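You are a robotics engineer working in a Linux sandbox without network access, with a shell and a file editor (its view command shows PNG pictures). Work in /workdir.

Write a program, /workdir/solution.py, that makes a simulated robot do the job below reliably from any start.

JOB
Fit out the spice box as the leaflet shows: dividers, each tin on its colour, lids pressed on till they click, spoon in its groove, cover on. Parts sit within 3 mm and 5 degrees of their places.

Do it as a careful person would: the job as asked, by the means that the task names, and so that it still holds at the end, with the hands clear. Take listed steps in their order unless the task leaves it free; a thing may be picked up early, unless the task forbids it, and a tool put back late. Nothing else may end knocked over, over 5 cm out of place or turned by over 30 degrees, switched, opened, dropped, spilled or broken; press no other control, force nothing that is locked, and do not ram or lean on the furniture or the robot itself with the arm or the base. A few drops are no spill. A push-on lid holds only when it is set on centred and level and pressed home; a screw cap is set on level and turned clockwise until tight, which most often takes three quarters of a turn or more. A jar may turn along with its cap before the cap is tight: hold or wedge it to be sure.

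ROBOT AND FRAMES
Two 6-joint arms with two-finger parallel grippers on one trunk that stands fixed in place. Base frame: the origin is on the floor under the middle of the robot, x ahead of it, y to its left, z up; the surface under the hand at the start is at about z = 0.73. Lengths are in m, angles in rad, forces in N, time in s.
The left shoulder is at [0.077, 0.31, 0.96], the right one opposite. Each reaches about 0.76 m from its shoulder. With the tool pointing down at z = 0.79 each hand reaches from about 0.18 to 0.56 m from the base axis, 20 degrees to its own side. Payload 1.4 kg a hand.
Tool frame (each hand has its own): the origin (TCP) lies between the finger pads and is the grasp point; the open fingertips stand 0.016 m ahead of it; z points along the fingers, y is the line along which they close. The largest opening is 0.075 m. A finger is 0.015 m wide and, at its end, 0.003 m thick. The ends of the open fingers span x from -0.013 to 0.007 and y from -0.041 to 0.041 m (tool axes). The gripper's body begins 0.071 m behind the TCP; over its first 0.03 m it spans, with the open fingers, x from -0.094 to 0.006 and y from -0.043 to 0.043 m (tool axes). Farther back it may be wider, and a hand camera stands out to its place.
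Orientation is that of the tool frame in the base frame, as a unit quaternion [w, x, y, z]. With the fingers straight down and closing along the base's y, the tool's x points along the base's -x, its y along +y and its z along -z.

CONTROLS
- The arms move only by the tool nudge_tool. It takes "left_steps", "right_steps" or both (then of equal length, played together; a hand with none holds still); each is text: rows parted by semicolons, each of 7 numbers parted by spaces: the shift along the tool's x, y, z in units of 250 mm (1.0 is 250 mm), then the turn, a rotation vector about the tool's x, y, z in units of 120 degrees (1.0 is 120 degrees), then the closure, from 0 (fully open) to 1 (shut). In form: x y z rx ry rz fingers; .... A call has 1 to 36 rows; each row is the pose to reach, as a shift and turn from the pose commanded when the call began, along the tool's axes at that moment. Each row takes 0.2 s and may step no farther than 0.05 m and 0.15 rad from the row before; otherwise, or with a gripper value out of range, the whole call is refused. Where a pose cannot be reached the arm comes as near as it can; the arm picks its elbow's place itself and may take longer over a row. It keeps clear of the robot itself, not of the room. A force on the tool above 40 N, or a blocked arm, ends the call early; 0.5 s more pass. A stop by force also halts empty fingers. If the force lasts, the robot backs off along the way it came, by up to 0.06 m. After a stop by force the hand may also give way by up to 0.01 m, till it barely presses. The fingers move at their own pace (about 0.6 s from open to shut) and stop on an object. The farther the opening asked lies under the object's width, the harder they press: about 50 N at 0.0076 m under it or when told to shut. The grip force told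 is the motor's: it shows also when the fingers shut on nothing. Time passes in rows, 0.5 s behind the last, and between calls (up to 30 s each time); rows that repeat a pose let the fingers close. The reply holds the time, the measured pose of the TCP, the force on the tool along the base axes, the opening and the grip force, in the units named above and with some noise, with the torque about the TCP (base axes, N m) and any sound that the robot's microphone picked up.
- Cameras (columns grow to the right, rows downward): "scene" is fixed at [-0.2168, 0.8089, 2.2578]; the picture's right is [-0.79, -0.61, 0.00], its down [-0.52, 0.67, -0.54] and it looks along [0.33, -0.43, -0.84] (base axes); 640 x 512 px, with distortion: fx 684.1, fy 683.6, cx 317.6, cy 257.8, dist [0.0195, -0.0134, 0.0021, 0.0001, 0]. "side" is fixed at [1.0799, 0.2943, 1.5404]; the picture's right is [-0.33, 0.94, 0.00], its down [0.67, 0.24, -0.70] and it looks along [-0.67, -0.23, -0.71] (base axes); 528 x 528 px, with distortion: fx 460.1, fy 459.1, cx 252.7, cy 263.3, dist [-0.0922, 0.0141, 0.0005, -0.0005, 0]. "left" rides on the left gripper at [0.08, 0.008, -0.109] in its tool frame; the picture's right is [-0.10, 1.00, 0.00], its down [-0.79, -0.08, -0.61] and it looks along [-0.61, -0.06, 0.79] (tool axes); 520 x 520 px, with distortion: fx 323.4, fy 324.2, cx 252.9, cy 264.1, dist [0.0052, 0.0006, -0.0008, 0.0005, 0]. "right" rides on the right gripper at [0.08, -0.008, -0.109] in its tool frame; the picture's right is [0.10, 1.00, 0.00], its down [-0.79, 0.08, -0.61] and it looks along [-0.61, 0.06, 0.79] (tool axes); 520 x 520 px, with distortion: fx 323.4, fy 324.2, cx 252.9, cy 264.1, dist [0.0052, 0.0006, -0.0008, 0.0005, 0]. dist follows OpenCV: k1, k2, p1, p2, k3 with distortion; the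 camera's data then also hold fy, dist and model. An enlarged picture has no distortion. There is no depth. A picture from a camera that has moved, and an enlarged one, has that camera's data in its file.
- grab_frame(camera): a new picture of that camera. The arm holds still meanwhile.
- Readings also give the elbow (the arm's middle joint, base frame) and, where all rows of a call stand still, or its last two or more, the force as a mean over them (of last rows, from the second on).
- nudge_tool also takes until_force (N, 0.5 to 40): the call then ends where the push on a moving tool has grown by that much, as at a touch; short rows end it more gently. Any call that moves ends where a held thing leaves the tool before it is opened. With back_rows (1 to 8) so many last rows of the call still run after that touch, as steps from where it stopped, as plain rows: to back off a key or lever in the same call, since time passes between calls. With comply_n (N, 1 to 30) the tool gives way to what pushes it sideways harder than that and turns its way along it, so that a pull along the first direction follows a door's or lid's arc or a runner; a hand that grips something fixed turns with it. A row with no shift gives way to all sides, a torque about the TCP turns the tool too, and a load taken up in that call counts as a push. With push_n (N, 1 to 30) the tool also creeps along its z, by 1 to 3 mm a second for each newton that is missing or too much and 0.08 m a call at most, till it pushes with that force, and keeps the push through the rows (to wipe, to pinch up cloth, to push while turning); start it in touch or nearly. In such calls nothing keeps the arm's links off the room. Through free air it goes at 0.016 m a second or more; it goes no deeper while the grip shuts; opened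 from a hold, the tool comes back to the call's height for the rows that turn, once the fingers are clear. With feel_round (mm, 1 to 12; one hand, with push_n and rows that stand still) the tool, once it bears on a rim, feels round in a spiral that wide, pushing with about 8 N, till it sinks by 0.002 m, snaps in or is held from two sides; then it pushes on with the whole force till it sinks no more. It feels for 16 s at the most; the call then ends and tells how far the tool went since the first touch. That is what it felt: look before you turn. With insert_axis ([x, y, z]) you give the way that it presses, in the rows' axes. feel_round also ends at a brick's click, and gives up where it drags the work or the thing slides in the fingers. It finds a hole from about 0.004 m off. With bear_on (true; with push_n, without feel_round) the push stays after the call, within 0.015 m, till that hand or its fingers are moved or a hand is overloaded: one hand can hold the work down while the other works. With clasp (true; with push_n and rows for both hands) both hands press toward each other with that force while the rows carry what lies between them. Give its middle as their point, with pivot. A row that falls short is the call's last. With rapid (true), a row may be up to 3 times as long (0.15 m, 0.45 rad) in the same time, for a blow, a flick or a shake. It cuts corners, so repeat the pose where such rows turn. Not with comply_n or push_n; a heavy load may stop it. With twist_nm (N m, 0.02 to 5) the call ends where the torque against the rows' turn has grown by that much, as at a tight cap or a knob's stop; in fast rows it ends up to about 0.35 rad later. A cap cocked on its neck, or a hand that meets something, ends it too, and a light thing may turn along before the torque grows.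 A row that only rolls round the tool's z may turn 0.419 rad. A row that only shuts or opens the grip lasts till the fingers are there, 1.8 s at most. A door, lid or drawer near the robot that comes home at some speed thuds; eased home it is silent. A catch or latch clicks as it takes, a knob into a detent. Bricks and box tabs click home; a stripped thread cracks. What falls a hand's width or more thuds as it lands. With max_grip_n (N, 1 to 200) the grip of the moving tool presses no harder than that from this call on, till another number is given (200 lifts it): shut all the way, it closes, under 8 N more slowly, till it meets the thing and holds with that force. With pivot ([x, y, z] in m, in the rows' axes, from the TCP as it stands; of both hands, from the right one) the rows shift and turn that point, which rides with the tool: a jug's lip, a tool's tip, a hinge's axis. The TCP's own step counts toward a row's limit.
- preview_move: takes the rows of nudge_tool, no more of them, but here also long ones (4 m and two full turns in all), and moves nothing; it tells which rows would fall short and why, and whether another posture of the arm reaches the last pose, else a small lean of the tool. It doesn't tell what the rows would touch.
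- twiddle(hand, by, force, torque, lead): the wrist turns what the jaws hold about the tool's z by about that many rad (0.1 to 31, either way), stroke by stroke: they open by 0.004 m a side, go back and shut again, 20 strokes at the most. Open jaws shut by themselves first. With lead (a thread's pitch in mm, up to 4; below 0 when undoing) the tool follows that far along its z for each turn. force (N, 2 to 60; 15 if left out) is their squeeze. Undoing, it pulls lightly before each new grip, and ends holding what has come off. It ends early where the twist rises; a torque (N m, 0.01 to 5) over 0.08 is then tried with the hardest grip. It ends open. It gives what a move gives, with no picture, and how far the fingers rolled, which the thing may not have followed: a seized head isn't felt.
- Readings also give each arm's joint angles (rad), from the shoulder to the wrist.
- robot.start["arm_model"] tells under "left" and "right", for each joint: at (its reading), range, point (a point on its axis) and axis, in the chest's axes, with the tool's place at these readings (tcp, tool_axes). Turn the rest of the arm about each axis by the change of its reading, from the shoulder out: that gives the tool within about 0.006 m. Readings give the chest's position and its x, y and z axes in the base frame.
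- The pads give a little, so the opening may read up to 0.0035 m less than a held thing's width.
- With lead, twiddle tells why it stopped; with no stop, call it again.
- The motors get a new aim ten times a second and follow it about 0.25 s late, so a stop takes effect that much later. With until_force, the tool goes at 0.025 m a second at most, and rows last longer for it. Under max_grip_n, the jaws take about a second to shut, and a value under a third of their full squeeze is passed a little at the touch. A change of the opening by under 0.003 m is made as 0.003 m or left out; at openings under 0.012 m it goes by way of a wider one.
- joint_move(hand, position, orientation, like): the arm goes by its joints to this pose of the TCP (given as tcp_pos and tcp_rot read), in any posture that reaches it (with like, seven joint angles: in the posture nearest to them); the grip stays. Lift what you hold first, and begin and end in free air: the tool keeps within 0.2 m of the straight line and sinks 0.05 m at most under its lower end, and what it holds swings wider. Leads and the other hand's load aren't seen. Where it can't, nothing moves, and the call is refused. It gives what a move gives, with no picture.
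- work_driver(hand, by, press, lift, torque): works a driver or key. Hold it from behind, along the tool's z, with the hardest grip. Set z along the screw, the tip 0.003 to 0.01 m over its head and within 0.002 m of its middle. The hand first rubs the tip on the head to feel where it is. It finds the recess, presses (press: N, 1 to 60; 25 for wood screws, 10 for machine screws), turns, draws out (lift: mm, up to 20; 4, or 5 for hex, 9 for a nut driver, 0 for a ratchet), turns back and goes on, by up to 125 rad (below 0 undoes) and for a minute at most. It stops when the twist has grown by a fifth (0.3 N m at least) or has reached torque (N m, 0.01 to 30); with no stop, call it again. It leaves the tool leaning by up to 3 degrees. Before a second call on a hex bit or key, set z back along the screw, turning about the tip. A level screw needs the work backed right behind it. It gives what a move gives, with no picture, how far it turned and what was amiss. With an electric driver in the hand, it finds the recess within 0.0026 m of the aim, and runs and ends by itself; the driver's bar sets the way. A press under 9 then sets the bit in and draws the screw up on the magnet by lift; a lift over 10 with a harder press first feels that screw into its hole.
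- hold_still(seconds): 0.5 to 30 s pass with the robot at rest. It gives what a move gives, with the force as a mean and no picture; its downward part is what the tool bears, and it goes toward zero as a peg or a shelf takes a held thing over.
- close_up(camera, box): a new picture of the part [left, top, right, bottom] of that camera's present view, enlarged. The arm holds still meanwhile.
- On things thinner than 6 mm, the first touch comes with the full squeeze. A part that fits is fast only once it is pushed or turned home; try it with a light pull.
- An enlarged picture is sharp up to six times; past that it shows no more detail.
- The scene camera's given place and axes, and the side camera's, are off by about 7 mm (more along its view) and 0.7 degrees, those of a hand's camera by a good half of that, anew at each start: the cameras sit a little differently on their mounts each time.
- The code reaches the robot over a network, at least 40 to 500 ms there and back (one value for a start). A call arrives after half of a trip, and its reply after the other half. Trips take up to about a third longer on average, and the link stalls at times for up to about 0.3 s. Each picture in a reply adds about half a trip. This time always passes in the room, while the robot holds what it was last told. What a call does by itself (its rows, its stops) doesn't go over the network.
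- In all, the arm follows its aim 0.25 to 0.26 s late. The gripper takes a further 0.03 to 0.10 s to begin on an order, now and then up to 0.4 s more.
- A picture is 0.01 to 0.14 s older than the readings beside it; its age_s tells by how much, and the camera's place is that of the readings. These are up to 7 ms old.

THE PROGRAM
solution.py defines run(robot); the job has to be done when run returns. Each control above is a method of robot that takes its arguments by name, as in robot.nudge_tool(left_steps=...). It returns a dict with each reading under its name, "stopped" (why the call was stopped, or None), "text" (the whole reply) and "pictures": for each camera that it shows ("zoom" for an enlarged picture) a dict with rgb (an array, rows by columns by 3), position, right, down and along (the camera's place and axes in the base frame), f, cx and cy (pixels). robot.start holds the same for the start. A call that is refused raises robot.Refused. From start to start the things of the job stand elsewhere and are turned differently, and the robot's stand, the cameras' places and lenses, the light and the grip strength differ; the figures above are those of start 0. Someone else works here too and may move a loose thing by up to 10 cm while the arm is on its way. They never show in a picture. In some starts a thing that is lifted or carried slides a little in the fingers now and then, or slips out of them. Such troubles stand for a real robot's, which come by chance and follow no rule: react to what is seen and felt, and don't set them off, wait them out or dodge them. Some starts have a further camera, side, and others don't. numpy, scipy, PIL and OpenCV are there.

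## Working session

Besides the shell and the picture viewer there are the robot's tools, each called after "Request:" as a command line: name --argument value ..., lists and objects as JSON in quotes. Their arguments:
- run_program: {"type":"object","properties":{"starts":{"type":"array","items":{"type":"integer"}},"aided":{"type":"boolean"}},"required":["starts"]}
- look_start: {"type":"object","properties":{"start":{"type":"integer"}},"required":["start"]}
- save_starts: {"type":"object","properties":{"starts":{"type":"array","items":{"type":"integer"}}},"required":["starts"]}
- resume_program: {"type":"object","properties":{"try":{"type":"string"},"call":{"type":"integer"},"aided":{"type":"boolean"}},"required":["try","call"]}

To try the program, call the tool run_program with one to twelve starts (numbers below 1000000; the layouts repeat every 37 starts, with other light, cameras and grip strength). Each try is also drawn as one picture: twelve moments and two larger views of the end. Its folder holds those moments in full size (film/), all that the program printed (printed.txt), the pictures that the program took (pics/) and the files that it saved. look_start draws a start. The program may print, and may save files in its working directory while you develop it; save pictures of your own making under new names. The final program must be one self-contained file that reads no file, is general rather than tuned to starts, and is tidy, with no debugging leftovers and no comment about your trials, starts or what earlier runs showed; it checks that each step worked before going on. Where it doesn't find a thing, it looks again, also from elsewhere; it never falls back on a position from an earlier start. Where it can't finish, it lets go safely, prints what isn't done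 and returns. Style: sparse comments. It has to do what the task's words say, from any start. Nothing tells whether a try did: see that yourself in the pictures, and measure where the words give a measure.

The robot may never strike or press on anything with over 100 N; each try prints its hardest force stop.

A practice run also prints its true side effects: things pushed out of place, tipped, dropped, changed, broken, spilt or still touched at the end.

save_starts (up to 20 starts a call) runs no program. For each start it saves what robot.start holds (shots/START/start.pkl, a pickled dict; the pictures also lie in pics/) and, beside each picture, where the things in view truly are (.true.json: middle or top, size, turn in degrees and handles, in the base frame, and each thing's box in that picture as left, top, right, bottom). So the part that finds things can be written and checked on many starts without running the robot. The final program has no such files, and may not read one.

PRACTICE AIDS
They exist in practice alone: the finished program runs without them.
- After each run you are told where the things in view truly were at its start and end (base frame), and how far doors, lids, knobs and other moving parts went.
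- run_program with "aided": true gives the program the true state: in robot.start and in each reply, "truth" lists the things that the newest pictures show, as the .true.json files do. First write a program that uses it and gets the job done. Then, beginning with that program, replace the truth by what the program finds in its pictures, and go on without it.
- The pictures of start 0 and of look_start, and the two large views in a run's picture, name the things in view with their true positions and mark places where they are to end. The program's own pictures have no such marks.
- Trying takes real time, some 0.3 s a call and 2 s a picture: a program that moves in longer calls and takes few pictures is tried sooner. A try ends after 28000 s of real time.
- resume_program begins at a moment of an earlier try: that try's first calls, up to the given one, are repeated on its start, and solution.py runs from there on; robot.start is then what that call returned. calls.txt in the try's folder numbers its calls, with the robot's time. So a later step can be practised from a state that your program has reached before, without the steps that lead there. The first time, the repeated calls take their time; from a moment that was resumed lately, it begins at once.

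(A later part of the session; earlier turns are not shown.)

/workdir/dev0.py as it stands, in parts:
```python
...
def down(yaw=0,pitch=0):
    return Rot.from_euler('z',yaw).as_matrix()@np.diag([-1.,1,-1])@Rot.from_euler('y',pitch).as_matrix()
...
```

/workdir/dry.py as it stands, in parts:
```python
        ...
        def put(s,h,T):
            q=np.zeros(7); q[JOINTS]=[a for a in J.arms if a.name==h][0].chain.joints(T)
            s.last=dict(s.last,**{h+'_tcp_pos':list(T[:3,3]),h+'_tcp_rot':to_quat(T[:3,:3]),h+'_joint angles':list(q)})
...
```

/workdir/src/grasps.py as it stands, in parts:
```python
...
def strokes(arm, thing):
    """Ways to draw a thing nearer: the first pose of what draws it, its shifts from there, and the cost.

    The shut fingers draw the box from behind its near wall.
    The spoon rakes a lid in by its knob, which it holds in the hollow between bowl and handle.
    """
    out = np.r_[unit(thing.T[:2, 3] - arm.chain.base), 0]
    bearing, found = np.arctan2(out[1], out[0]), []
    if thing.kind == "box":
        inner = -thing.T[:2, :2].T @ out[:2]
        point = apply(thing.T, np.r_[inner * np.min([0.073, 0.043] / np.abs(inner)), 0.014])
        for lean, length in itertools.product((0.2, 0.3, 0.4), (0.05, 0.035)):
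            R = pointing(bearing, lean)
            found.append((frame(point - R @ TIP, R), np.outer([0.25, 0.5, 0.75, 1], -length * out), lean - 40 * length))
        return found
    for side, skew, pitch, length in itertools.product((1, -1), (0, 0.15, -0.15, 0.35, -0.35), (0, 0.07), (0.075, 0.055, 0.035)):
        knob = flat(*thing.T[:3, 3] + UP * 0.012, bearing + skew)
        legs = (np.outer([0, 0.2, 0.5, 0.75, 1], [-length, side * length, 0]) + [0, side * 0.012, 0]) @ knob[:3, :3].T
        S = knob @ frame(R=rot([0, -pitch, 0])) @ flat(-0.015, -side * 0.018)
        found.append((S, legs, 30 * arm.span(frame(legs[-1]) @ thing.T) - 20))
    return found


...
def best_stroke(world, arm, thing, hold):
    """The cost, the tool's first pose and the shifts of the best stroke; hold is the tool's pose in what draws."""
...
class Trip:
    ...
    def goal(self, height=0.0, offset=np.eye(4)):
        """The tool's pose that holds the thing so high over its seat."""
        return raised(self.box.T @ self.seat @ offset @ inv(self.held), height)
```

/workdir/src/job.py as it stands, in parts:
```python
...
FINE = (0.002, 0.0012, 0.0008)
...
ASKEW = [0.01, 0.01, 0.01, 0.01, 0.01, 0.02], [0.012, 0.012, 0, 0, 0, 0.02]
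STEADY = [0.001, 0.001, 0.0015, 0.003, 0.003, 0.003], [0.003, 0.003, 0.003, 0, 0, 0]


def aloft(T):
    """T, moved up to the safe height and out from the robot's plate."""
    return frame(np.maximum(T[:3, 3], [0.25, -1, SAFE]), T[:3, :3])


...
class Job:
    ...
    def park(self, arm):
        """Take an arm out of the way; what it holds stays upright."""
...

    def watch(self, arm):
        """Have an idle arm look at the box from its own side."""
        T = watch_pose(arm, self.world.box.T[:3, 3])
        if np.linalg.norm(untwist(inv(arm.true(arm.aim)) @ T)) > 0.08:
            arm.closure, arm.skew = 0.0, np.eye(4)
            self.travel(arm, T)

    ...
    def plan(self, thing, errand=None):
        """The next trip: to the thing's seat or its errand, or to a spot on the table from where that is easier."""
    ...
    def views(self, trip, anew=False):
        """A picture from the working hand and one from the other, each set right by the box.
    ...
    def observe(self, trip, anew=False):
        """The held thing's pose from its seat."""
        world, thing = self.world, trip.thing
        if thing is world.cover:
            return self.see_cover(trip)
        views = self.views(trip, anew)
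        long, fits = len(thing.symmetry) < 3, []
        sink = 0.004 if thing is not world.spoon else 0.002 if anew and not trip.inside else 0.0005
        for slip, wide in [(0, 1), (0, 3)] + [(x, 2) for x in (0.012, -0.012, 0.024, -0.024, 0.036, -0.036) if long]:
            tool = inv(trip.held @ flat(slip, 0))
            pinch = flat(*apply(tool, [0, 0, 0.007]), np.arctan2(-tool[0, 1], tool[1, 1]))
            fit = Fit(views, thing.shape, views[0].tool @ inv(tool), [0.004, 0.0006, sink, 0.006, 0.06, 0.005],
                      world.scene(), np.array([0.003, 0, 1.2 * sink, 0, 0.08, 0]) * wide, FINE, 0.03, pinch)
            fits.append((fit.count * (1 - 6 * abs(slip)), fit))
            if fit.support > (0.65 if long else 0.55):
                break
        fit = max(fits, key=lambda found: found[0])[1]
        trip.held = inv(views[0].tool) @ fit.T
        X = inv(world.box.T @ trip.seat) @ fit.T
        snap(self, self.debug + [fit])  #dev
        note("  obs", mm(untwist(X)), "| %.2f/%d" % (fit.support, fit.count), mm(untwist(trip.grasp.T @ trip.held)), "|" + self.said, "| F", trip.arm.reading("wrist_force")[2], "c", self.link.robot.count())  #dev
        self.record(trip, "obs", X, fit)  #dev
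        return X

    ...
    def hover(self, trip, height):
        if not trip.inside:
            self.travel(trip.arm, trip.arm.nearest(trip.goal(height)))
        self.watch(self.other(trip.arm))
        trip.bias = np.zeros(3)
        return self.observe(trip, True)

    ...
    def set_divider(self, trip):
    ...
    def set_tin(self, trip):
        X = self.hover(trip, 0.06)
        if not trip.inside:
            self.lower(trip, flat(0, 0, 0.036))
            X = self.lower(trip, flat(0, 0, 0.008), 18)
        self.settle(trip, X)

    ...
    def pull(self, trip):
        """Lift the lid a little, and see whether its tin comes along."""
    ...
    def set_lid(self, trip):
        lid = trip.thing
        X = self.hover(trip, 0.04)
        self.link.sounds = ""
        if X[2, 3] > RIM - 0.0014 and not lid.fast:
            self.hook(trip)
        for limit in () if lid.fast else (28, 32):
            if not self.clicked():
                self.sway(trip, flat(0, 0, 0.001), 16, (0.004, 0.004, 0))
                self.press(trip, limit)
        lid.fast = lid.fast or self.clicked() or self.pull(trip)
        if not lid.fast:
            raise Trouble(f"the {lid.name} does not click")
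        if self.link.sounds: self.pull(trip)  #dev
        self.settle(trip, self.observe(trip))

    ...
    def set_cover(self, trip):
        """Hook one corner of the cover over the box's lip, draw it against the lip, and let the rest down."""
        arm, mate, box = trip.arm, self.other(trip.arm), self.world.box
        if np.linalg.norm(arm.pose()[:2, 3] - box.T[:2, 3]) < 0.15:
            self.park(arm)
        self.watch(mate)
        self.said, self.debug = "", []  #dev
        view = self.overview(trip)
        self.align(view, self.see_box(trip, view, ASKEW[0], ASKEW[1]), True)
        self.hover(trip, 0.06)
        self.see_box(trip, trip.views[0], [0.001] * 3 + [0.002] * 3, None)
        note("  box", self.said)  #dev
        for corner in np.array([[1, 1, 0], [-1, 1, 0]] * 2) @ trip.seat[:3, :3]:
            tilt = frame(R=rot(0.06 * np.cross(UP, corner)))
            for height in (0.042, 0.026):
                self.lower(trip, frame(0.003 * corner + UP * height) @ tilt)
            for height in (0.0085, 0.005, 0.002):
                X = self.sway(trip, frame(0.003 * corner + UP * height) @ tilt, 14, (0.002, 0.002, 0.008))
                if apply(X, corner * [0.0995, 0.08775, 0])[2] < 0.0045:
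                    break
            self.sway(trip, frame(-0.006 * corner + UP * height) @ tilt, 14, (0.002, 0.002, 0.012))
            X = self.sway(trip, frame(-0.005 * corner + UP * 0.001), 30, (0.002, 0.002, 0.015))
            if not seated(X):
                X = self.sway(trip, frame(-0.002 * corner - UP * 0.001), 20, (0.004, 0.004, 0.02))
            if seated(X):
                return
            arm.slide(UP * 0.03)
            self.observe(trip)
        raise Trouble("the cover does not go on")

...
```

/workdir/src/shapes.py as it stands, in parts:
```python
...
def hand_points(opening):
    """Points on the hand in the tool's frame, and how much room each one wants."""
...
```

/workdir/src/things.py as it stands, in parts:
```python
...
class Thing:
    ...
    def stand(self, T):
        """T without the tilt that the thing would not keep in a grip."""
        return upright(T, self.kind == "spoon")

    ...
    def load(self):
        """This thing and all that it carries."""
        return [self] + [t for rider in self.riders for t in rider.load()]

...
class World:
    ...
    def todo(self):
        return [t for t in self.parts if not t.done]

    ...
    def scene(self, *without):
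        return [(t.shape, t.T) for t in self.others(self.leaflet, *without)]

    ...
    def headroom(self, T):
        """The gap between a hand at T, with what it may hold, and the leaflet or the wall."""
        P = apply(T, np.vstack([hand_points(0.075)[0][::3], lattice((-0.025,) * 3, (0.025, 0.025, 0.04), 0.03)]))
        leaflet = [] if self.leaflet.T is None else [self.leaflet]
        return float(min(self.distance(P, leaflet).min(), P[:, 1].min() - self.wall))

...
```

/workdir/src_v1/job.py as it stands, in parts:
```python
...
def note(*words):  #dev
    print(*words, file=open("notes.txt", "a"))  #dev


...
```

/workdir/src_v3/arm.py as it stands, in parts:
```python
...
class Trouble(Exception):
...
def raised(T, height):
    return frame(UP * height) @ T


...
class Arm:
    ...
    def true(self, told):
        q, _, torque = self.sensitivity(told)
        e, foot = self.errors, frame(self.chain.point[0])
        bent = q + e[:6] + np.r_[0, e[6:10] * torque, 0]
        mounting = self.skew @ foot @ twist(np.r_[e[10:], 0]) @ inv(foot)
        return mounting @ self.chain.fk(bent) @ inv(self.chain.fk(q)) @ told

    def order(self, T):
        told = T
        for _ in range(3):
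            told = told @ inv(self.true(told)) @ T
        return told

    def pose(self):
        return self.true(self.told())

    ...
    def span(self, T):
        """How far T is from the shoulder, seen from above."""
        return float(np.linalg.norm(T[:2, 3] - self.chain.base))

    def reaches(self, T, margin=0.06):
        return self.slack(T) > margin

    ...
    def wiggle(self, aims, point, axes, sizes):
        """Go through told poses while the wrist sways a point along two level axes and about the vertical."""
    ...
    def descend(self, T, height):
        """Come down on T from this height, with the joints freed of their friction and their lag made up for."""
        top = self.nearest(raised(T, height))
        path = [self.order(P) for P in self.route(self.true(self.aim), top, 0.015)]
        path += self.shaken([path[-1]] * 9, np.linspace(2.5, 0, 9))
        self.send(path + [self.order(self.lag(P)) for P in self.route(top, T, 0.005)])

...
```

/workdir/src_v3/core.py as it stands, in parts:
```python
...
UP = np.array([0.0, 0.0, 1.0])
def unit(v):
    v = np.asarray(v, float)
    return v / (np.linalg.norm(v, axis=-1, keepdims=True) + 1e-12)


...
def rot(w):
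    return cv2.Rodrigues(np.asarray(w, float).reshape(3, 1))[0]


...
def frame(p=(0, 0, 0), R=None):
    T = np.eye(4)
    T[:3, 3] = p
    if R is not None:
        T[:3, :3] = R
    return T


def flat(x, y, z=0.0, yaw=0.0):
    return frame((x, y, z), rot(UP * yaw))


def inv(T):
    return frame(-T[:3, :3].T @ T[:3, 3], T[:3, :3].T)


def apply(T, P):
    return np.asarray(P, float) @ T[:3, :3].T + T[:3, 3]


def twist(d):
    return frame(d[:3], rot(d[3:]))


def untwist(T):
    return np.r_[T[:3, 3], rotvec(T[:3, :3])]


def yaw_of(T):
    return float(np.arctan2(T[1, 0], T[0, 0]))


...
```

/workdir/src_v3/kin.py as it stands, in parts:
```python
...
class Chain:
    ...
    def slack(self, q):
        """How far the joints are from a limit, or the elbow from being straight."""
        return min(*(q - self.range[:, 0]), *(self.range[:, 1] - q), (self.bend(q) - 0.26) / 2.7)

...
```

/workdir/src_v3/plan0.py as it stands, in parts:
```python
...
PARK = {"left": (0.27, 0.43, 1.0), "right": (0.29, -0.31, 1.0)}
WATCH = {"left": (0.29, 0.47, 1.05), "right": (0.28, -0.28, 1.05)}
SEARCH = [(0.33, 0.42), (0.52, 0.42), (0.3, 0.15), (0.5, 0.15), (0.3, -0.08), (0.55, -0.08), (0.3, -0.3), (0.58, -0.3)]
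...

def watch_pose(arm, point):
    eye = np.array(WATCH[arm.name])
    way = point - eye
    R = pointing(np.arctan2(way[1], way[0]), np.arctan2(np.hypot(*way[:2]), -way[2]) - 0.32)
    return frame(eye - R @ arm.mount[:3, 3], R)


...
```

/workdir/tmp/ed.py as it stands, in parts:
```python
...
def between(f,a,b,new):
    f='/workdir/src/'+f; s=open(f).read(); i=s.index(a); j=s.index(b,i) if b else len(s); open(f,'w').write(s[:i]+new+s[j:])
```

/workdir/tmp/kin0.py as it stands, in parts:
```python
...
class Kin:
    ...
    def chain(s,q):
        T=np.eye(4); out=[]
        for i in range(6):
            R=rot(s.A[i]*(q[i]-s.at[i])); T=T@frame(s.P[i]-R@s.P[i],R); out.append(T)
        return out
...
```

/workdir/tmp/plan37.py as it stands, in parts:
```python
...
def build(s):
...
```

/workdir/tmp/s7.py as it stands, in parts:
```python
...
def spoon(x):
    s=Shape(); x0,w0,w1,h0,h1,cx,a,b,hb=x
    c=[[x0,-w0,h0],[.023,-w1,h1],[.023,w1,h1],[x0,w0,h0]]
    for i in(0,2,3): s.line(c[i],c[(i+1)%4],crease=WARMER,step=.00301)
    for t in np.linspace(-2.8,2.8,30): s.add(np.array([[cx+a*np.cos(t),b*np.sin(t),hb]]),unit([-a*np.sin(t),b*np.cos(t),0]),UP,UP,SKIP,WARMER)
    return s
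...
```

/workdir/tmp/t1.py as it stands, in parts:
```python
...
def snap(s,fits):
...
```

```bash
cd /workdir; cp -r src src_v4; cat > tmp/e1.py <<'EOF'
from tmp.ed import *
sub('job.py','''STEADY = [0.001, 0.001, 0.0015, 0.003, 0.003, 0.003], [0.003, 0.003, 0.003, 0, 0, 0]
''','''STEADY = [0.001, 0.001, 0.0015, 0.003, 0.003, 0.003], [0.003, 0.003, 0.003, 0, 0, 0]
# The same for a thing in the pinch, from where it last lay there.
FIRM = {"divider": ([0.0004, 0.0003, 0.0004, 0.004, 0.03, 0.003], [0.001, 0, 0.001, 0, 0.06, 0]),
        "spoon": ([0.001, 0.0003, 0.001, 0.2, 0.06, 0.003], [0.003, 0, 0.0018, 0, 0.08, 0])}
LOOSE = [0.004, 0.0006, 0.004, 0.006, 0.06, 0.005], [0.003, 0, 0.0048, 0, 0.08, 0]
ROLLED = [0.004, 0.0006, 0.002, 0.2, 0.06, 0.005], [0.003, 0, 0.0015, 0, 0.08, 0]
''')
between('job.py','        long, fits = len(thing.symmetry) < 3, []','        X = inv(world.box.T @ trip.seat) @ fit.T\n        snap(self, self.debug + [fit])  #dev\n        note("  obs"','''        long, fits = len(thing.symmetry) < 3, []
        sigma, search = ROLLED if thing is world.spoon else LOOSE
        guesses = [(1.0, 0, *FIRM[thing.kind])] if long and not anew else []
        guesses += [(0.7 - 4 * abs(slip), slip, sigma, np.multiply(search, wide))
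                    for slip, wide in [(0, 1), (0, 3)] + [(x, 2) for x in (0.012, -0.012, 0.024, -0.024, 0.036, -0.036) if long]]
        for worth, slip, sigma, search in guesses:
            tool = inv(trip.held @ flat(slip, 0))
            pinch = flat(*apply(tool, [0, 0, 0.007]), np.arctan2(-tool[0, 1], tool[1, 1]))
            fit = Fit(views, thing.shape, views[0].tool @ inv(tool), sigma, world.scene(), search, FINE, 0.03, pinch)
            fits.append((fit.count * worth, fit))
            if fit.support > (0.65 if long else 0.55):
                break
        fit = max(fits, key=lambda found: found[0])[1]
        if thing is world.spoon:
            fit.T = thing.stand(fit.T)
        trip.held = inv(views[0].tool) @ fit.T
''')
sub('plan0.py','''WATCH = {"left": (0.29, 0.47, 1.05), "right": (0.28, -0.28, 1.05)}''','''WATCH = {"left": [(0.29, 0.47, 1.05), (0.53, 0.5, 1.05)], "right": [(0.28, -0.28, 1.05), (0.53, -0.26, 1.05)]}''')
sub('plan0.py','''def watch_pose(arm, point):
    eye = np.array(WATCH[arm.name])
''','''def watch_pose(arm, eye, point):
''')
between('job.py','    def watch(self, arm):','        if np.linalg.norm(untwist(inv(arm.true(arm.aim)) @ T)) > 0.08:','''    def watch(self, trip):
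        """Have the idle arm look at the box from its own side, and not along a divider."""
        arm, centre, seat = self.other(trip.arm), trip.box.T[:3, 3], trip.box.T @ trip.seat
        T, aside = (watch_pose(arm, eye, centre) for eye in WATCH[arm.name])
        usual, other = (abs(unit(eye[:2] - seat[:2, 3]) @ seat[:2, 1]) for eye in WATCH[arm.name])
        free = np.linalg.norm(aside[:2, 3] - centre[:2]) > 0.2 and self.world.headroom(aside) > 0.03
        if trip.thing.kind == "divider" and usual < min(0.4, other - 0.1) and free and arm.reaches(aside, 0.1):
            T = aside
            note("  watch aside %.2f %.2f" % (usual, other))  #dev
''')
sub('job.py','        self.watch(self.other(trip.arm))\n','        self.watch(trip)\n')
sub('job.py','''        arm, mate, box = trip.arm, self.other(trip.arm), self.world.box
        if np.linalg.norm(arm.pose()[:2, 3] - box.T[:2, 3]) < 0.15:
            self.park(arm)
        self.watch(mate)
''','''        arm, box = trip.arm, self.world.box
        if np.linalg.norm(arm.pose()[:2, 3] - box.T[:2, 3]) < 0.15:
            self.park(arm)
        self.watch(trip)
''')
sub('job.py','''        if self.link.sounds: self.pull(trip)  #dev
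''','')
EOF
./py tmp/e1.py; cat tmp/plan37.py; sed -n 1,60p src/core.py
```

```text
from tmp.ck import *
import json
def truth(s):
    T={}
    for f in glob.glob(f'/workdir/shots/{s}/pics/*.true.json'):
        d=json.load(open(f))
        for t in (d if isinstance(d,list) else d['things']): T[(t['name'],tuple(t['centre']))]=t
    return list(T.values())
NAMES=dict(cinnamon='red',ginger='yellow',cardamom='green',fennel='blue',pepper='black',cloves='purple')
def build(s):
    class S: start=pickle.load(open(f'/workdir/shots/{s}/start.pkl','rb')); Refused=Exception
    J=Job(S()); W=J.world; k=0; ds=[]
    for t in truth(s):
        n,c,y=t['name'],t['centre'],np.radians(t['yaw'])
        if n=='spice box': W.box.put(flat(*c[:2],TABLE+FLOOR,y)@flat(0,.01825))
        elif n=='long divider': L=flat(*c[:2],TABLE,y)
        elif n=='short divider': ds.append(c)
        elif n=='tin lid' and k<6: W.lids[k].put(flat(*c[:2],TABLE)); k+=1
        elif n.endswith(' tin'): [x for x in W.tins if x.colour==NAMES[n.split()[0]]][0].put(flat(*c[:2],TABLE))
        elif 'spoon' in n: W.spoon.put(flat(*c[:2],c[2]-.003,y))
        elif 'cover' in n: W.cover.put(flat(*c[:2],TABLE,y))
    for p in pickle.load(open('/workdir/tmp/lids37.pkl','rb')).get(s,[]):
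        if k<6: W.lids[k].put(flat(*p,TABLE)); k+=1
    if apply(inv(L),ds[0])[1]>0: L=L@flat(0,0,0,np.pi)
    W.rack.put(L@flat(0,-.034)); W.wall=-.46
    xy=lattice((.2,-.45),(.8,.55),.004); J.bare=xy[W.distance(np.c_[xy,np.full(len(xy),TABLE+.004)],W.others())>.004]
    return J
def go(s):
    t0=time.time()
    J=build(s); W=J.world; out=[]
    for k in range(30):
        if k==9: J.pair_lids()
        todo=[t for t in W.todo() if t.T is not None]
        if not todo: break
        t=todo[0]; t.tries+=1; t.done=True
        for leg in range(6):
            try: tr=J.plan(t)
            except Trouble: out.append(t.name[:3]+':XXX %.2f,%.2f'%tuple(t.T[:2,3])); t.done=t.tries>1 or t.kind!='lid'; W.parts[9:15]=sorted(W.parts[9:15],key=lambda l:l is t); break
            a=tr.arm; b=[a.chain.bend(a.posture(T@tr.grasp.T)) for T in(tr.source,tr.target)]
            be=a.berth(tr.source@tr.grasp.T,hand_points(tr.grasp.wide)[0]); roll=np.arcsin(tr.source[2,1])
            if tr.thing is t and tr.cost>3.5 or be<.008 or tr.thing is t and b[1]<.65: out.append('%s:%s%s c%.1f l%.0f b%.2f/%.2f'%(t.name[:3],a.name[0].upper(),'f' if tr.final else 'r',tr.cost,np.degrees(tr.grasp.lean),*b)+(' be%.0f'%(be*1e3))*bool(be<.02)+(' ro%.2f'%roll)*bool(abs(roll)>.01))
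            if tr.thing is not t:
                out.append('spoon:%s%s c%.1f l%.0f x%.0f'%(a.name[0].upper(),'rake' if tr.errand else 'r',tr.cost,np.degrees(tr.grasp.lean),apply(tr.grasp.T,[0,0,.0105])[0]*1e3))
                if tr.errand:
                    c,T,legs=best_stroke(W,a,t,tr.grasp.T); r=a.span(t.T); t.put(frame(legs[-1]-.012*unit(legs[-1]))@t.T); out.append('r %.3f->%.3f bend %.2f'%(r,a.span(t.T),a.chain.bend(a.posture(T))))
                else: tr.thing.put(tr.target)
                continue
            if t.kind=='tin': J.bare=np.vstack([J.bare,disc(.035,.004)+t.T[:2,3]])
            W.take(t)
            if tr.final: W.stow(t,W.box.T@tr.seat); break
            t.put(tr.target)
    print(s,'%.0fs'%(time.time()-t0),' | '.join(out),flush=True)
if __name__=='__main__':
    for s in sys.argv[1:]: go(int(s))
import contextlib
import functools
import itertools

import cv2
import numpy as np
from scipy.optimize import linear_sum_assignment
from scipy.spatial import cKDTree
from scipy.spatial.transform import Rotation

UP = np.array([0.0, 0.0, 1.0])


def unit(v):
    v = np.asarray(v, float)
    return v / (np.linalg.norm(v, axis=-1, keepdims=True) + 1e-12)


def wrap(a, period=2 * np.pi):
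    return (a + period / 2) % period - period / 2


def rot(w):
    return cv2.Rodrigues(np.asarray(w, float).reshape(3, 1))[0]


def rotvec(R):
    return Rotation.from_matrix(R).as_rotvec()


def frame(p=(0, 0, 0), R=None):
    T = np.eye(4)
    T[:3, 3] = p
    if R is not None:
        T[:3, :3] = R
    return T


def flat(x, y, z=0.0, yaw=0.0):
    return frame((x, y, z), rot(UP * yaw))


def inv(T):
    return frame(-T[:3, :3].T @ T[:3, 3], T[:3, :3].T)


def apply(T, P):
    return np.asarray(P, float) @ T[:3, :3].T + T[:3, 3]


def twist(d):
    return frame(d[:3], rot(d[3:]))


def untwist(T):
    return np.r_[T[:3, 3], rotvec(T[:3, :3])]


def yaw_of(T):
    return float(np.arctan2(T[1, 0], T[0, 0]))
```

```bash
cd /workdir; sed 's/|[^|]*| F/F/' runs/043_start13/notes.txt | grep -vE "rack|trim|grip|down" | head -70 | cut -c1-150
```

```text
survey ['rac61', 'red54', 'yel55', 'gre66', 'blu56', 'bla44', 'pur57', 'lid90', 'lid89', 'lid88', 'lid84', 'lid78', 'lid63', 'spo72', 'cov42']
long divider left final cost 0.35 lean 5 bend 1.87 1.10 t 72.4 call 41
 seen 0.83/202 -0.2 0.1 -0.1 -0.0 0.0 -0.1 z 7.7 c 43
 seen 0.71/179 -1.4 0.3 -0.2 -0.0 0.0 0.1 z 7.5 c 45
  obs -0.8 1.3 52.7 0.5 0.0 0.7 | 0.88/345 -0.0 0.1 2.0 0.1 0.0 0.1 F 2.7 c 52
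  obs 1.7 0.7 33.7 0.2 -0.0 -0.0 | 0.81/312 0.1 0.3 2.1 0.4 0.0 0.2 F 2.0 c 55
  obs -0.0 0.7 23.0 0.4 0.2 -0.0 | 0.87/327 -0.1 0.3 2.3 0.6 0.1 0.1 F 1.6 c 58
  obs -0.4 0.1 12.4 0.3 0.3 -0.0 | 0.90/322 -0.1 0.3 2.3 0.8 0.1 0.1 F 1.1 c 61
  obs 0.2 -0.2 1.7 0.1 0.2 0.0 | 0.84/274 -0.2 0.4 2.1 0.8 0.2 0.1 F 0.7 c 64
  obs 0.1 -0.0 -0.4 0.1 0.1 0.0 | 0.96/255 -0.2 0.4 2.1 0.9 0.1 0.1 F 5.4 c 67
  rests 0.2 0.5 -0.2 2.2 -0.0 -0.1 | 0.93/415 | 0.68/389 0.1 -0.0 -0.1 -0.0 0.0 -0.0 0.79/396 -0.7 1.0 2.3 0.0 0.1 -0.0 c 71
   others
short divider left final cost 0.33 lean 0 bend 1.95 1.28 t 141.3 call 72
 seen 0.95/157 -0.3 0.0 -0.1 -0.0 0.0 -0.1 z 8.2 c 74
 seen 0.77/127 -0.7 0.3 -0.2 -0.0 -0.0 0.1 z 7.9 c 76
  obs -0.2 -0.9 50.2 -0.3 -4.4 0.5 | 0.88/91 1.6 -0.3 -0.4 -0.3 -3.8 0.4 F 1.5 c 82
  obs -0.5 0.4 32.1 -0.1 -0.5 -0.1 | 0.77/88 1.8 -0.4 -1.4 -0.2 -4.3 0.5 F 0.4 c 85
  obs -1.5 4.0 27.1 0.5 -3.3 0.0 | 0.71/75 1.0 -0.3 -1.7 -0.2 -7.8 0.5 F 7.5 c 88
  obs -1.2 3.7 23.9 1.0 -2.4 0.3 | 0.79/89 2.3 -0.2 -4.7 -0.2 -9.5 0.5 F 8.4 c 91
  obs -2.0 4.2 23.4 1.1 -1.5 -0.3 | 0.70/79 3.1 -0.3 -6.1 -0.1 -12.2 0.5 F 16.3 c 94
  obs -3.3 4.2 22.1 1.1 -0.4 -0.7 | 0.72/73 3.8 -0.5 -8.0 -0.1 -14.1 0.3 F 17.3 c 97
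  obs -6.8 3.8 18.0 0.9 1.6 -0.7 | 0.90/85 4.3 -0.6 -10.7 -0.1 -15.7 0.3 F 10.6 c 100
  obs -8.2 3.7 16.1 0.9 2.1 -0.5 | 0.96/89 4.5 -0.8 -12.7 -0.1 -16.5 0.3 F 10.6 c 103
  obs -9.5 3.6 15.3 1.1 2.8 -0.6 | 0.90/84 4.6 -0.9 -13.7 -0.1 -17.0 0.3 F 11.1 c 106
  obs -10.3 3.4 14.6 1.1 2.9 -0.4 | 0.88/82 4.6 -1.0 -14.6 -0.1 -17.2 0.3 F 10.2 c 109
  obs -10.6 3.3 14.1 0.8 3.1 -0.3 | 0.88/82 4.7 -1.0 -15.2 -0.1 -17.2 0.3 F 10.1 c 112
  obs -10.8 3.2 14.1 1.1 3.7 -0.6 | 0.87/80 4.6 -1.0 -15.3 -0.1 -17.1 0.3 F 9.4 c 115
  obs -10.8 3.0 14.1 0.9 3.6 -0.6 | 0.87/80 4.6 -1.0 -15.3 -0.1 -17.1 0.3 F 10.8 c 118
  obs -10.0 2.9 13.4 0.7 3.1 -0.3 | 0.86/80 4.6 -1.1 -15.8 -0.1 -17.0 0.3 F 9.4 c 121
  obs -11.0 2.7 13.6 0.7 3.7 -0.3 | 0.86/81 4.6 -1.1 -15.8 -0.1 -16.9 0.2 F 10.0 c 124
  obs -11.2 2.6 13.5 0.8 3.8 -0.3 | 0.85/80 4.6 -1.1 -15.9 -0.0 -16.8 0.2 F 9.6 c 127
TROUBLE the short divider does not go into its slots c 127
  obs -2.4 0.9 52.7 0.3 2.1 0.3 | 0.72/89 4.2 -1.1 -14.4 -0.0 -14.7 0.1 F 1.6 c 131
  obs -1.1 1.1 31.8 -0.1 -0.1 -0.0 | 0.73/97 4.2 -1.3 -16.8 -0.0 -14.7 0.0 F 2.7 c 134
  obs -0.6 -0.2 20.3 -0.2 -0.4 0.0 | 0.79/99 4.3 -1.3 -17.2 -0.0 -14.9 0.0 F 0.0 c 137
  obs -1.3 -0.3 13.0 -0.2 0.3 -0.3 | 0.79/88 4.3 -1.3 -17.9 -0.0 -14.9 -0.0 F 6.5 c 140
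  obs -2.4 0.2 11.8 0.3 1.8 -0.6 | 0.87/96 4.6 -1.4 -19.1 -0.0 -14.7 0.0 F 15.5 c 143
  obs -2.5 0.3 11.0 0.2 0.9 -0.7 | 0.84/94 4.8 -1.4 -20.0 -0.0 -15.6 -0.1 F 15.0 c 146
  obs -2.9 0.3 10.4 -0.0 1.6 -0.7 | 0.82/90 4.7 -1.4 -20.7 -0.0 -15.1 -0.2 F 17.8 c 149
  obs -3.2 0.3 10.0 0.0 2.1 -0.8 | 0.86/97 4.7 -1.4 -21.2 -0.0 -14.6 -0.2 F 14.6 c 152
  obs -2.7 0.4 10.7 0.2 0.8 -0.7 | 0.87/97 4.8 -1.4 -20.3 0.0 -15.8 -0.2 F 16.2 c 155
  obs -2.8 0.1 10.4 -0.3 1.2 -0.8 | 0.84/92 4.9 -1.4 -20.6 -0.0 -15.7 -0.2 F 18.1 c 158
  obs -3.9 0.1 9.1 -0.1 2.9 -0.9 | 0.86/96 4.8 -1.5 -22.3 0.0 -14.5 -0.3 F 17.1 c 161
  obs -3.7 0.4 9.0 0.3 2.9 -0.7 | 0.83/95 4.6 -1.5 -22.2 0.0 -13.9 -0.4 F 13.4 c 164
  obs -4.1 0.6 7.0 0.3 4.3 -0.6 | 0.83/100 4.0 -1.7 -24.0 0.0 -11.8 -0.5 F 14.7 c 167
  obs -3.2 0.5 6.5 0.1 1.9 -0.2 | 0.75/104 2.3 -1.5 -21.8 0.0 -10.7 -0.5 F 14.8 c 170
  obs -2.8 0.3 8.0 0.2 1.2 0.0 | 0.78/103 2.1 -1.4 -19.8 0.0 -11.0 -0.4 F 16.5 c 173
  obs -3.2 0.0 7.5 0.3 2.0 0.2 | 0.76/103 1.7 -1.5 -20.2 -0.0 -9.9 -0.3 F 17.1 c 176
TROUBLE the short divider does not go into its slots c 176
  obs -0.9 -1.0 55.0 -0.1 0.1 0.5 | 0.71/102 3.0 -1.3 -15.8 -0.0 -9.9 -0.4 F 2.1 c 180
  obs -0.0 1.2 35.4 0.0 -1.2 0.0 | 0.68/92 3.3 -1.2 -13.9 0.0 -11.1 -0.3 F 2.2 c 183
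  obs -1.8 3.5 19.8 0.3 -1.8 0.2 | 0.75/102 3.8 -1.3 -16.8 0.0 -12.7 -0.2 F 1.5 c 186
  obs -4.2 -0.0 12.4 0.2 1.9 -0.6 | 0.77/95 3.7 -1.3 -17.7 0.0 -12.6 -0.2 F 5.3 c 189
  obs -5.3 -0.8 8.9 -0.0 3.9 -0.5 | 0.75/87 3.0 -1.4 -16.8 -0.0 -10.7 -0.1 F 6.4 c 192
  obs -5.4 -1.4 1.4 -0.3 4.9 0.2 | 0.68/78 0.2 -1.4 -15.3 -0.0 -6.7 -0.1 F 2.9 c 195
  obs -4.1 -1.3 -3.7 -0.3 2.2 0.3 | 0.81/71 -1.1 -1.0 -11.1 -0.0 -5.1 -0.1 F -2.4 c 198
  rests -2.9 0.2 0.8 0.1 0.0 0.3 | 0.96/286 | 0.78/694 -0.0 -0.0 0.0 0.0 -0.0 -0.0 0.85/678 0.7 0.5 -0.1 -0.2 -0.1 -0.1 c 202
   others
short divider left final cost 0.67 lean 0 bend 2.09 0.89 t 352.8 call 203
 seen 0.90/149 -0.2 0.0 -0.1 -0.0 0.0 -0.0 z 8.9 c 206
 seen 0.80/132 -0.2 0.3 -0.1 -0.0 0.0 0.0 z 8.8 c 208
  obs -1.4 0.0 53.6 0.5 -0.2 -0.8 | 0.98/174 -0.2 0.0 0.2 0.0 -0.6 0.3 F 1.8 c 213
  obs 1.7 -1.6 34.4 0.3 -0.4 -0.1 | 0.95/171 -0.1 0.0 0.6 0.1 -1.0 0.2 F 1.9 c 216
  obs 0.2 -0.5 23.0 0.2 0.1 -0.1 | 0.94/154 -0.2 0.1 0.5 0.2 -0.9 0.2 F 1.0 c 219
  obs -0.1 -0.5 13.3 -0.1 -0.3 0.1 | 0.95/146 -0.3 0.1 0.5 0.2 -1.1 0.2 F 3.2 c 222
  obs 0.3 -0.1 3.6 0.1 -0.8 -0.0 | 0.97/141 0.1 0.0 0.3 0.3 -1.8 0.2 F 1.8 c 225
  obs 0.9 -0.7 -0.0 -0.0 -0.9 0.2 | 0.99/118 0.5 0.0 0.2 0.3 -2.3 0.2 F 8.6 c 228
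  rests 1.9 -0.9 -0.4 -0.5 0.3 -0.1 | 0.92/265 | 0.76/787 0.1 -0.1 -0.1 0.0 -0.0 0.0 0.87/822 -0.5 0.5 2.7 -0.0 0.0 0.1 c 232
   others
red tin left final cost 0.81 lean 20 bend 0.67 1.66 t 409.8 call 233
```

```bash
cd /workdir; cat > tmp/e2.py <<'EOF'
from tmp.ed import *
between('job.py','    def set_divider(self, trip):','    def set_tin(self, trip):','''    def set_divider(self, trip):
        """Feel for the slots with the divider's foot, then shake it down."""
        arm, half, bias, stalls = trip.arm, trip.thing.radius, np.zeros(3), 0
        X = self.hover(trip, 0.05)
        if not trip.inside:
            arm.descend(trip.goal(0.031), 0.012)
            X = self.observe(trip)
        for step in range(14):
            target, foot, height = trip.box.T @ trip.seat, trip.held[:3, 3], X[2, 3]
            ends = height + half * X[2, 0] * np.array([-1, 1])
            if ends.max() < 0.0012 or stalls and height < 0.004:
                return
            if stalls > 1:
                break
            entered = (ends.max() < 0.0268 or height < 0.0235) and (abs(X[1, 3]) < 0.003 or height < 0.02)
            if entered:
                way = untwist(inv(arm.aim) @ arm.order(trip.goal(max(height - 0.012, -0.005))))
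                arm.wiggle([arm.aim @ twist(way * min(1, k / 9)) for k in range(1, 13)], foot, target, [0.002, 0.002, 0.012])
            else:
                bias -= 0.6 * np.r_[X[:2, 3], yaw_of(X)]
                pitch = np.clip(untwist(X)[4], -0.02, 0.02) * (ends.min() < 0.0265)
                T = trip.goal(0.029 - half * abs(pitch), flat(*bias[:2], 0, bias[2]) @ frame(R=rot([0, pitch, 0])))
                arm.wiggle([arm.order(raised(arm.lag(T), -0.007 * min(1, k / 24))) for k in range(1, 31)],
                           foot, target, [0.0025, 0.005, 0.026])
            X = self.observe(trip)
            stalls += entered and height - X[2, 3] < 0.002
        raise Trouble(f"the {trip.thing.name} does not go into its slots")

''')
EOF
./py tmp/e2.py; sed 's/|[^|]*| F/F/' runs/043_start13/notes.txt | grep -E "cost|TROUBLE|SHORT|find|peek|miss" | tail -60 | cut -c1-150; grep -n "def spoon_shape" -A28 src/shapes.py
```

```text
long divider left final cost 0.35 lean 5 bend 1.87 1.10 t 72.4 call 41
short divider left final cost 0.33 lean 0 bend 1.95 1.28 t 141.3 call 72
TROUBLE the short divider does not go into its slots c 127
TROUBLE the short divider does not go into its slots c 176
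short divider left final cost 0.67 lean 0 bend 2.09 0.89 t 352.8 call 203
red tin left final cost 0.81 lean 20 bend 0.67 1.66 t 409.8 call 233
yellow tin left final cost 0.17 lean 0 bend 1.40 1.10 t 465.5 call 262
green tin right relay cost 1.96 lean 40 bend 0.63 1.83 t 514.0 call 288
green tin left final cost 0.75 lean 20 bend 1.64 0.93 t 547.3 call 299
blue tin left final cost 0.29 lean 10 bend 0.87 1.49 t 601.1 call 328
black tin left final cost 0.19 lean 5 bend 1.03 1.02 t 682.4 call 376
purple tin right relay cost 0.02 lean 5 bend 1.15 1.30 t 745.8 call 410
purple tin left final cost 0.75 lean 20 bend 1.26 0.94 t 777.6 call 421
lid of the yellow tin right relay cost 0.04 lean 5 bend 1.62 1.16 t 843.9 call 458
lid of the yellow tin left final cost 0.25 lean 0 bend 1.35 1.08 t 888.4 call 471
purple tin left inside cost 1.06 lean 25 bend 0.98 0.98 t 967.7 call 514
lid of the red tin right final cost 1.31 lean 25 bend 1.58 0.80 t 996.3 call 530
lid of the red tin left inside cost 0.19 lean 5 bend 1.31 1.31 t 1070.0 call 570
lid of the black tin left final cost 0.90 lean 25 bend 0.87 1.51 t 1131.5 call 606
blue tin left inside cost 0.37 lean 10 bend 1.48 1.48 t 1212.5 call 651
lid of the black tin left inside cost 0.36 lean 10 bend 1.11 1.11 t 1270.7 call 689
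lid of the blue tin right relay cost 0.52 lean 25 bend 0.70 1.69 t 1315.0 call 720
lid of the blue tin left final cost 0.09 lean 0 bend 1.35 1.21 t 1353.2 call 735
lid of the black tin left inside cost 0.36 lean 10 bend 1.10 1.10 t 1434.7 call 781
lid of the blue tin left inside cost 0.19 lean 5 bend 1.33 1.33 t 1480.9 call 813
lid of the purple tin right relay cost 1.37 lean 35 bend 0.62 1.90 t 1520.6 call 842
lid of the purple tin left final cost 0.70 lean 20 bend 1.82 0.97 t 1555.8 call 855
TROUBLE the lid of the green tin is out of reach c 895
TROUBLE the lid of the green tin is out of reach c 895
TROUBLE the lid of the green tin is out of reach c 895
TROUBLE the lid of the green tin is out of reach c 895
TROUBLE the lid of the green tin is out of reach c 895
TROUBLE the lid of the green tin is out of reach c 895
TROUBLE the lid of the green tin is out of reach c 895
TROUBLE the lid of the green tin is out of reach c 895
TROUBLE the lid of the green tin is out of reach c 895
TROUBLE the lid of the green tin is out of reach c 895
TROUBLE the lid of the green tin is out of reach c 895
TROUBLE the lid of the green tin is out of reach c 895
TROUBLE the lid of the green tin is out of reach c 895
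TROUBLE the lid of the green tin is out of reach c 895
137:def spoon_shape():
138-    """The spoon, from the middle of its length, with its bowl toward +x."""
139-    s = Shape()
140-    handle = [[0.023, 0.00237, 0.0034], [-0.0538, 0.00424, 0.0025], [-0.0538, -0.00424, 0.0025], [0.023, -0.00237, 0.0034]]
141-    for a, b in zip(handle, handle[1:]):
142-        s.line(a, b, crease=WARMER, step=0.002)
143-    a = np.linspace(-2.8, 2.8, 36)
144-    s.add(np.column_stack([0.0383 + 0.0152 * np.cos(a), 0.01055 * np.sin(a), 0.0062 + 0 * a]),
145-          unit(np.column_stack([-0.0152 * np.sin(a), 0.01055 * np.cos(a), 0 * a])), UP, UP, SKIP, WARMER)
146-    s.block((-0.054, -0.004, 0), (0.023, 0.004, 0.002))
147-    s.block((0.025, -0.009, 0), (0.052, 0.009, 0.003))
148-    return s
149-
150-
151-def cover_shape():
152-    s = Shape()
153-    foot, gold = oblong(-0.0992, 0.0992, -0.0875, 0.0875), contrast("brass", "brown")
154-    s.outline(foot, 0, rim=LIGHTER, face="foot")
155-    s.corners(foot, 0, 0.049, LIGHTER)
156-    s.outline(oblong(-0.0988, 0.0988, -0.0871, 0.0871), 0.05, rim=LIGHTER)
157-    s.outline(oblong(-0.0877, 0.0877, -0.076, 0.076), 0.05, crease=gold, face="paint")
158-    s.outline(oblong(-0.0855, 0.0855, -0.0738, 0.0738), 0.05, crease=-gold, face="paint")
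159-    s.ring(0.0141, 0.0517, crease=gold, face="paint", n=24)
160-    s.ring(0.0098, 0.0746, rim=ANY, n=24)
161-    s.drums += [(0.007, 0.05, 0.066), (0.0108, 0.066, 0.0725)]
162-    s.block((-0.099, -0.087, 0), (0.099, 0.087, 0.0495))
163-    return s
164-
165-
```

```bash
cd /workdir; cat tmp/rp.py tmp/ck.py; tail -c 1500 runs/043_start13/printed.txt; cat > tmp/r13.py <<'EOF'
from tmp.plan37 import *
import grasps
J=build(13); W=J.world
for l in W.lids:
    if l.T is not None: print(l.T[:2,3]*1e3,[round(a.span(l.T),3) for a in J.arms])
print(W.spoon.T[:3,3]*1e3)
EOF
./py tmp/r13.py
```

```text
"""replay a recorded run offline from a checkpoint: J=replay('036_start21','s0',stop) ; then call J.work() inside `with until():`"""
import sys; sys.path.insert(0,'/workdir')
from devkit import *; from job import *; import devkit, json, contextlib
class Stop(BaseException): pass
def loadpic(f):
    p=json.load(open(f[:-4]+'.json')); p['rgb']=cv2.imread(f)[:,:,::-1].copy(); return p
class Player:
    Refused=type('Refused',(Exception,),{})
    def __init__(s,d):
        s.L=pickle.load(open(d+'/log.pkl','rb')); s.d=d
        s.base=int([l for l in open(d+'/calls.txt') if l[0].isdigit()][-1].split()[0])-(len(s.L)-1)
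        fs=sorted((f for f in glob.glob(d+'/pics/*.png') if '/000_' not in f),key=lambda f:int(os.path.basename(f).split('_')[0]))
        idx=[i for i,l in enumerate(s.L) if l[0] in('grab_frame','close_up')]; fs=fs[len(fs)-len(idx):]
        s.pic=dict(zip(idx,fs)); s.i=0; s.stop=1e9; s.start=s.L[0][2]; s.log=[('start',)]
    def count(s): return s.i+s.base
    def __getattr__(s,name):
        def f(**k):
            if s.count()>=s.stop or s.i+1>=len(s.L): raise Stop
            if s.L[s.i+1][0]=='hold_still' and name!='hold_still': s.i+=1
            s.i+=1; n,kk,r,_=s.L[s.i]
            if n!=name: print('diverged at',s.count(),n,name); raise Stop
            r=dict(r)
            if s.i in s.pic: r['pictures']={'zoom' if n=='close_up' else k['camera']:loadpic(s.pic[s.i])}
            return r
        return f
def replay(run,name=None,stop=1e9,start=None):
    """name: checkpoint name, or None for the run's beginning; start: use the latest checkpoint before this call"""
    d=glob.glob(f'/workdir/runs/{run}*')[0]; P=Player(d); P.stop=stop
    os.makedirs('/workdir/tmp/rp',exist_ok=True); os.chdir('/workdir/tmp/rp'); [os.remove(f) for f in glob.glob('*')]
    Job.after=lambda *a:None
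    if name is None and start is None:
        J=Job(P); return J
    found=[]
    for i,l in enumerate(P.L):
        if 'left_tcp_pos' in l[2] and os.path.exists(f'/workdir/ck/{key(l[2])}.pkl'):
            J,n,nm=pickle.load(open(f'/workdir/ck/{key(l[2])}.pkl','rb'))
            if nm==name or name is None and n<=start: found.append((J,n))
    J,n=found[-1]; P.i=n-P.base; J.link.robot=P
    for a in J.arms:
        if a.lens is None: a.lens=1
    devkit.refresh(J); return J
@contextlib.contextmanager
def until():
    try: yield
    except Stop: pass
def notes(): print(open('notes.txt').read())
import sys; sys.path.insert(0,'/workdir')
from devkit import *; from job import *
def load(start,name):
    """latest checkpoint with this name whose start matches"""
    L=pickle.load(open(sorted(glob.glob(f'/workdir/runs/*_start{start}/log.pkl'))[-1],'rb'))
    best=None
    for f in sorted(glob.glob('/workdir/ck/*.pkl'),key=os.path.getmtime,reverse=True):
        J,n,nm=pickle.load(open(f,'rb'))
        if nm==name and J.start0['left_tcp_pos']==pickle.load(open(f'/workdir/shots/{start}/start.pkl','rb'))['left_tcp_pos']:
            import devkit
            for a in J.arms: a.lens=a.lens or 1
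            devkit.refresh(J); return J
S@41 d0@72 d1@203 d2@233 t3@262 t4@288 t5@328 t6@376 t7@410 t8@458 l9@514 t8@530 l10@606 l11@651 t6@689 l11@720 l11@813 l12@842 l13@895 STOPPED the lid of the green tin could not be put in its place
left: ['lid of the green tin', 'spoon', 'cover']
[512. -36.] [0.563, 0.523]
[ 661. -288.] [0.841, 0.601]
[ 479. -203.] [0.655, 0.43]
[761. -68.] [0.792, 0.738]
[ 596.5 -156. ] [0.704, 0.555]
[ 388.5 -352. ] [0.73, 0.333]
[322. 247. 736.]
```

```bash
cd /workdir; cat > tmp/r13.py <<'EOF'
from tmp.ck import *
import grasps
J=load(13,'l13'); W=J.world
lid=W.todo()[0]; arm=J.arms[1]
print(lid.name,lid.T[:3,3]*1e3,arm.span(lid.T),W.spoon.T[:3,3]*1e3)
out=np.r_[unit(lid.T[:2,3]-arm.chain.base),0]; bearing=np.arctan2(out[1],out[0])
for px,lean in ((-.046,.7),(-.046,.8),(-.048,.8),(-.046,.9),(-.048,.9)):
  g=pinch(px,0,0,lean,.006,.02)
  for pitch in (0,.07,.14,.2):
    r=[]
    for kx in (.015,.02,.025):
      best=-9
      for side,skew in itertools.product((1,-1),(0,.15,-.15,.35,-.35)):
        knob=flat(*lid.T[:3,3]+UP*.012,bearing+skew)
        S=knob@frame(R=rot([0,-pitch,0]))@flat(-kx,-side*.018)
        T=S@g.T; best=max(best,min(arm.slack(T),arm.slack(raised(T,.03))+.02))
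      P,room=hand_points(0.)
      r.append('%.3f low %.1f'%(best,(apply(T,P)[:,2]-room).min()*1e3-TABLE*1e3))
    print(px,lean,pitch,r)
EOF
./py tmp/r13.py; grep -n "def slack" -A14 src/kin.py
```

```text
lid of the green tin [765.7 -67.4 729.9] 0.7430889847603701 [325.8 248.3 730.8]
-0.046 0.7 0 ['-0.090 low 11.9', '-0.090 low 11.9', '-0.090 low 11.9']
-0.046 0.7 0.07 ['-0.090 low 7.6', '-0.090 low 7.2', '-0.090 low 6.9']
-0.046 0.7 0.14 ['-0.079 low 0.1', '0.012 low -0.6', '0.054 low -1.3']
-0.046 0.7 0.2 ['0.062 low -12.5', '0.092 low -13.5', '0.118 low -14.5']
-0.046 0.8 0 ['-0.090 low 11.9', '-0.090 low 11.9', '-0.030 low 11.9']
-0.046 0.8 0.07 ['0.021 low 0.0', '0.061 low -0.3', '0.093 low -0.7']
-0.046 0.8 0.14 ['0.107 low -14.7', '0.132 low -15.4', '0.154 low -16.1']
-0.046 0.8 0.2 ['0.152 low -27.2', '0.172 low -28.2', '0.191 low -29.2']
-0.048 0.8 0 ['-0.090 low 11.9', '-0.090 low 11.9', '-0.002 low 11.9']
-0.048 0.8 0.07 ['0.039 low -0.1', '0.074 low -0.5', '0.104 low -0.8']
-0.048 0.8 0.14 ['0.117 low -15.0', '0.141 low -15.7', '0.163 low -16.4']
-0.048 0.8 0.2 ['0.160 low -27.6', '0.180 low -28.6', '0.198 low -29.6']
-0.046 0.9 0 ['0.064 low -0.2', '0.095 low -0.2', '0.122 low -0.2']
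-0.046 0.9 0.07 ['0.134 low -14.9', '0.156 low -15.2', '0.177 low -15.6']
-0.046 0.9 0.14 ['0.179 low -29.5', '0.198 low -30.1', '0.215 low -30.8']
-0.046 0.9 0.2 ['0.207 low -41.8', '0.224 low -42.8', '0.239 low -43.8']
-0.048 0.9 0 ['0.077 low -0.2', '0.106 low -0.2', '0.132 low -0.2']
-0.048 0.9 0.07 ['0.143 low -15.0', '0.165 low -15.4', '0.185 low -15.7']
-0.048 0.9 0.14 ['0.187 low -29.7', '0.205 low -30.4', '0.222 low -31.1']
-0.048 0.9 0.2 ['0.214 low -42.2', '0.230 low -43.2', '0.246 low -44.2']
74:    def slack(self, q):
75-        """How far the joints are from a limit, or the elbow from being straight."""
76-        return min(*(q - self.range[:, 0]), *(self.range[:, 1] - q), (self.bend(q) - 0.26) / 2.7)
77-
78-    def bend(self, q):
79-        fore = self.point[3] - self.point[2]
80-        return q[2] - np.arctan2(fore[2], fore[0])
```

```bash
cd /workdir; cat > tmp/e3.py <<'EOF'
from tmp.ed import *
between('grasps.py','    for side, skew, pitch, length in itertools.product((1, -1)','    return found\n\n\ndef stroke_effort','''    ways = (1, -1), (0, 0.15, -0.15, 0.35, -0.35), (0, 0.07), (0.075, 0.055, 0.035), (0.015, 0.02, 0.024)
    for side, skew, pitch, length, along in itertools.product(*ways):
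        knob = flat(*thing.T[:3, 3] + UP * 0.012, bearing + skew)
        legs = (np.outer([0, 0.2, 0.5, 0.75, 1], [-length, side * length, 0]) + [0, side * 0.012, 0]) @ knob[:3, :3].T
        S = knob @ frame(R=rot([0, -pitch, 0])) @ flat(-along, -side * 0.018)
        found.append((S, legs, 30 * arm.span(frame(legs[-1]) @ thing.T) + 150 * along - 22.2))
''')
EOF
./py tmp/e3.py; cat > tmp/r13.py <<'EOF'
from tmp.ck import *
import grasps
J=load(13,'l13'); W=J.world
lid=W.todo()[0]; arm=J.arms[1]
t0=time.time()
tr=J.plan(lid); print(tr.thing.name,tr.arm.name,tr.cost,tr.errand,tr.final,tr.grasp.lean,time.time()-t0)
if not tr.errand:
    tr.thing.put(tr.target); tr=J.plan(lid); print(tr.thing.name,tr.arm.name,tr.cost,tr.errand,tr.final,tr.grasp.lean,time.time()-t0)
c,T,legs=best_stroke(W,tr.arm,lid,tr.grasp.T); print(c,legs*1e3,(tr.grasp.T@inv(T)@lid.T)[:3,3]*1e3,tr.arm.slack(T))
EOF
./py tmp/r13.py; ./py dry.py 0 2>&1 | tail -5
```

```text
spoon left 0.10606704611712378 None False 0.0 6.44500732421875
spoon right 9.431471523394716 <things.Thing object at 0x7f87c6f2cad0> True 0.8 11.535865783691406
2.1729614007348625 [[   3.8  -11.4    0. ]
 [  -5.8  -30.3    0. ]
 [ -20.1  -58.8    0. ]
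 [ -32.1  -82.4    0. ]
 [ -44.  -106.1    0. ]] [ 19.2 -18.  -12. ] 0.05655884623787875
0 STOPPED the cover could not be put in its place
left: ['cover']
lon:Lf5 sho:Lf20 sho:Lf15 red:Rr5 red:Lf25 yel:Lf20 gre:Lf20 blu:Lf15 bla:Rr5 bla:Lf10 pur:Rr5 pur:Lf10 lid:Rr5 lid:Lf5 lid:Lf15 lid:Rr10 lid:Lf25 lid:Lf30 lid:Rr25 lid:Lf20 lid:Rr40 lid:Lf20 spo:Lf0 spo:Li0 cov:Lf0 cov:Lf0 cov:Lf0 cov:Lf0 cov:Lf0 cov:Lf0 cov:Lf0 cov:Lf0 cov:Lf0 cov:Lf0 cov:Lf0 cov:Lf0 cov:Lf0 cov:Lf0 104s
```

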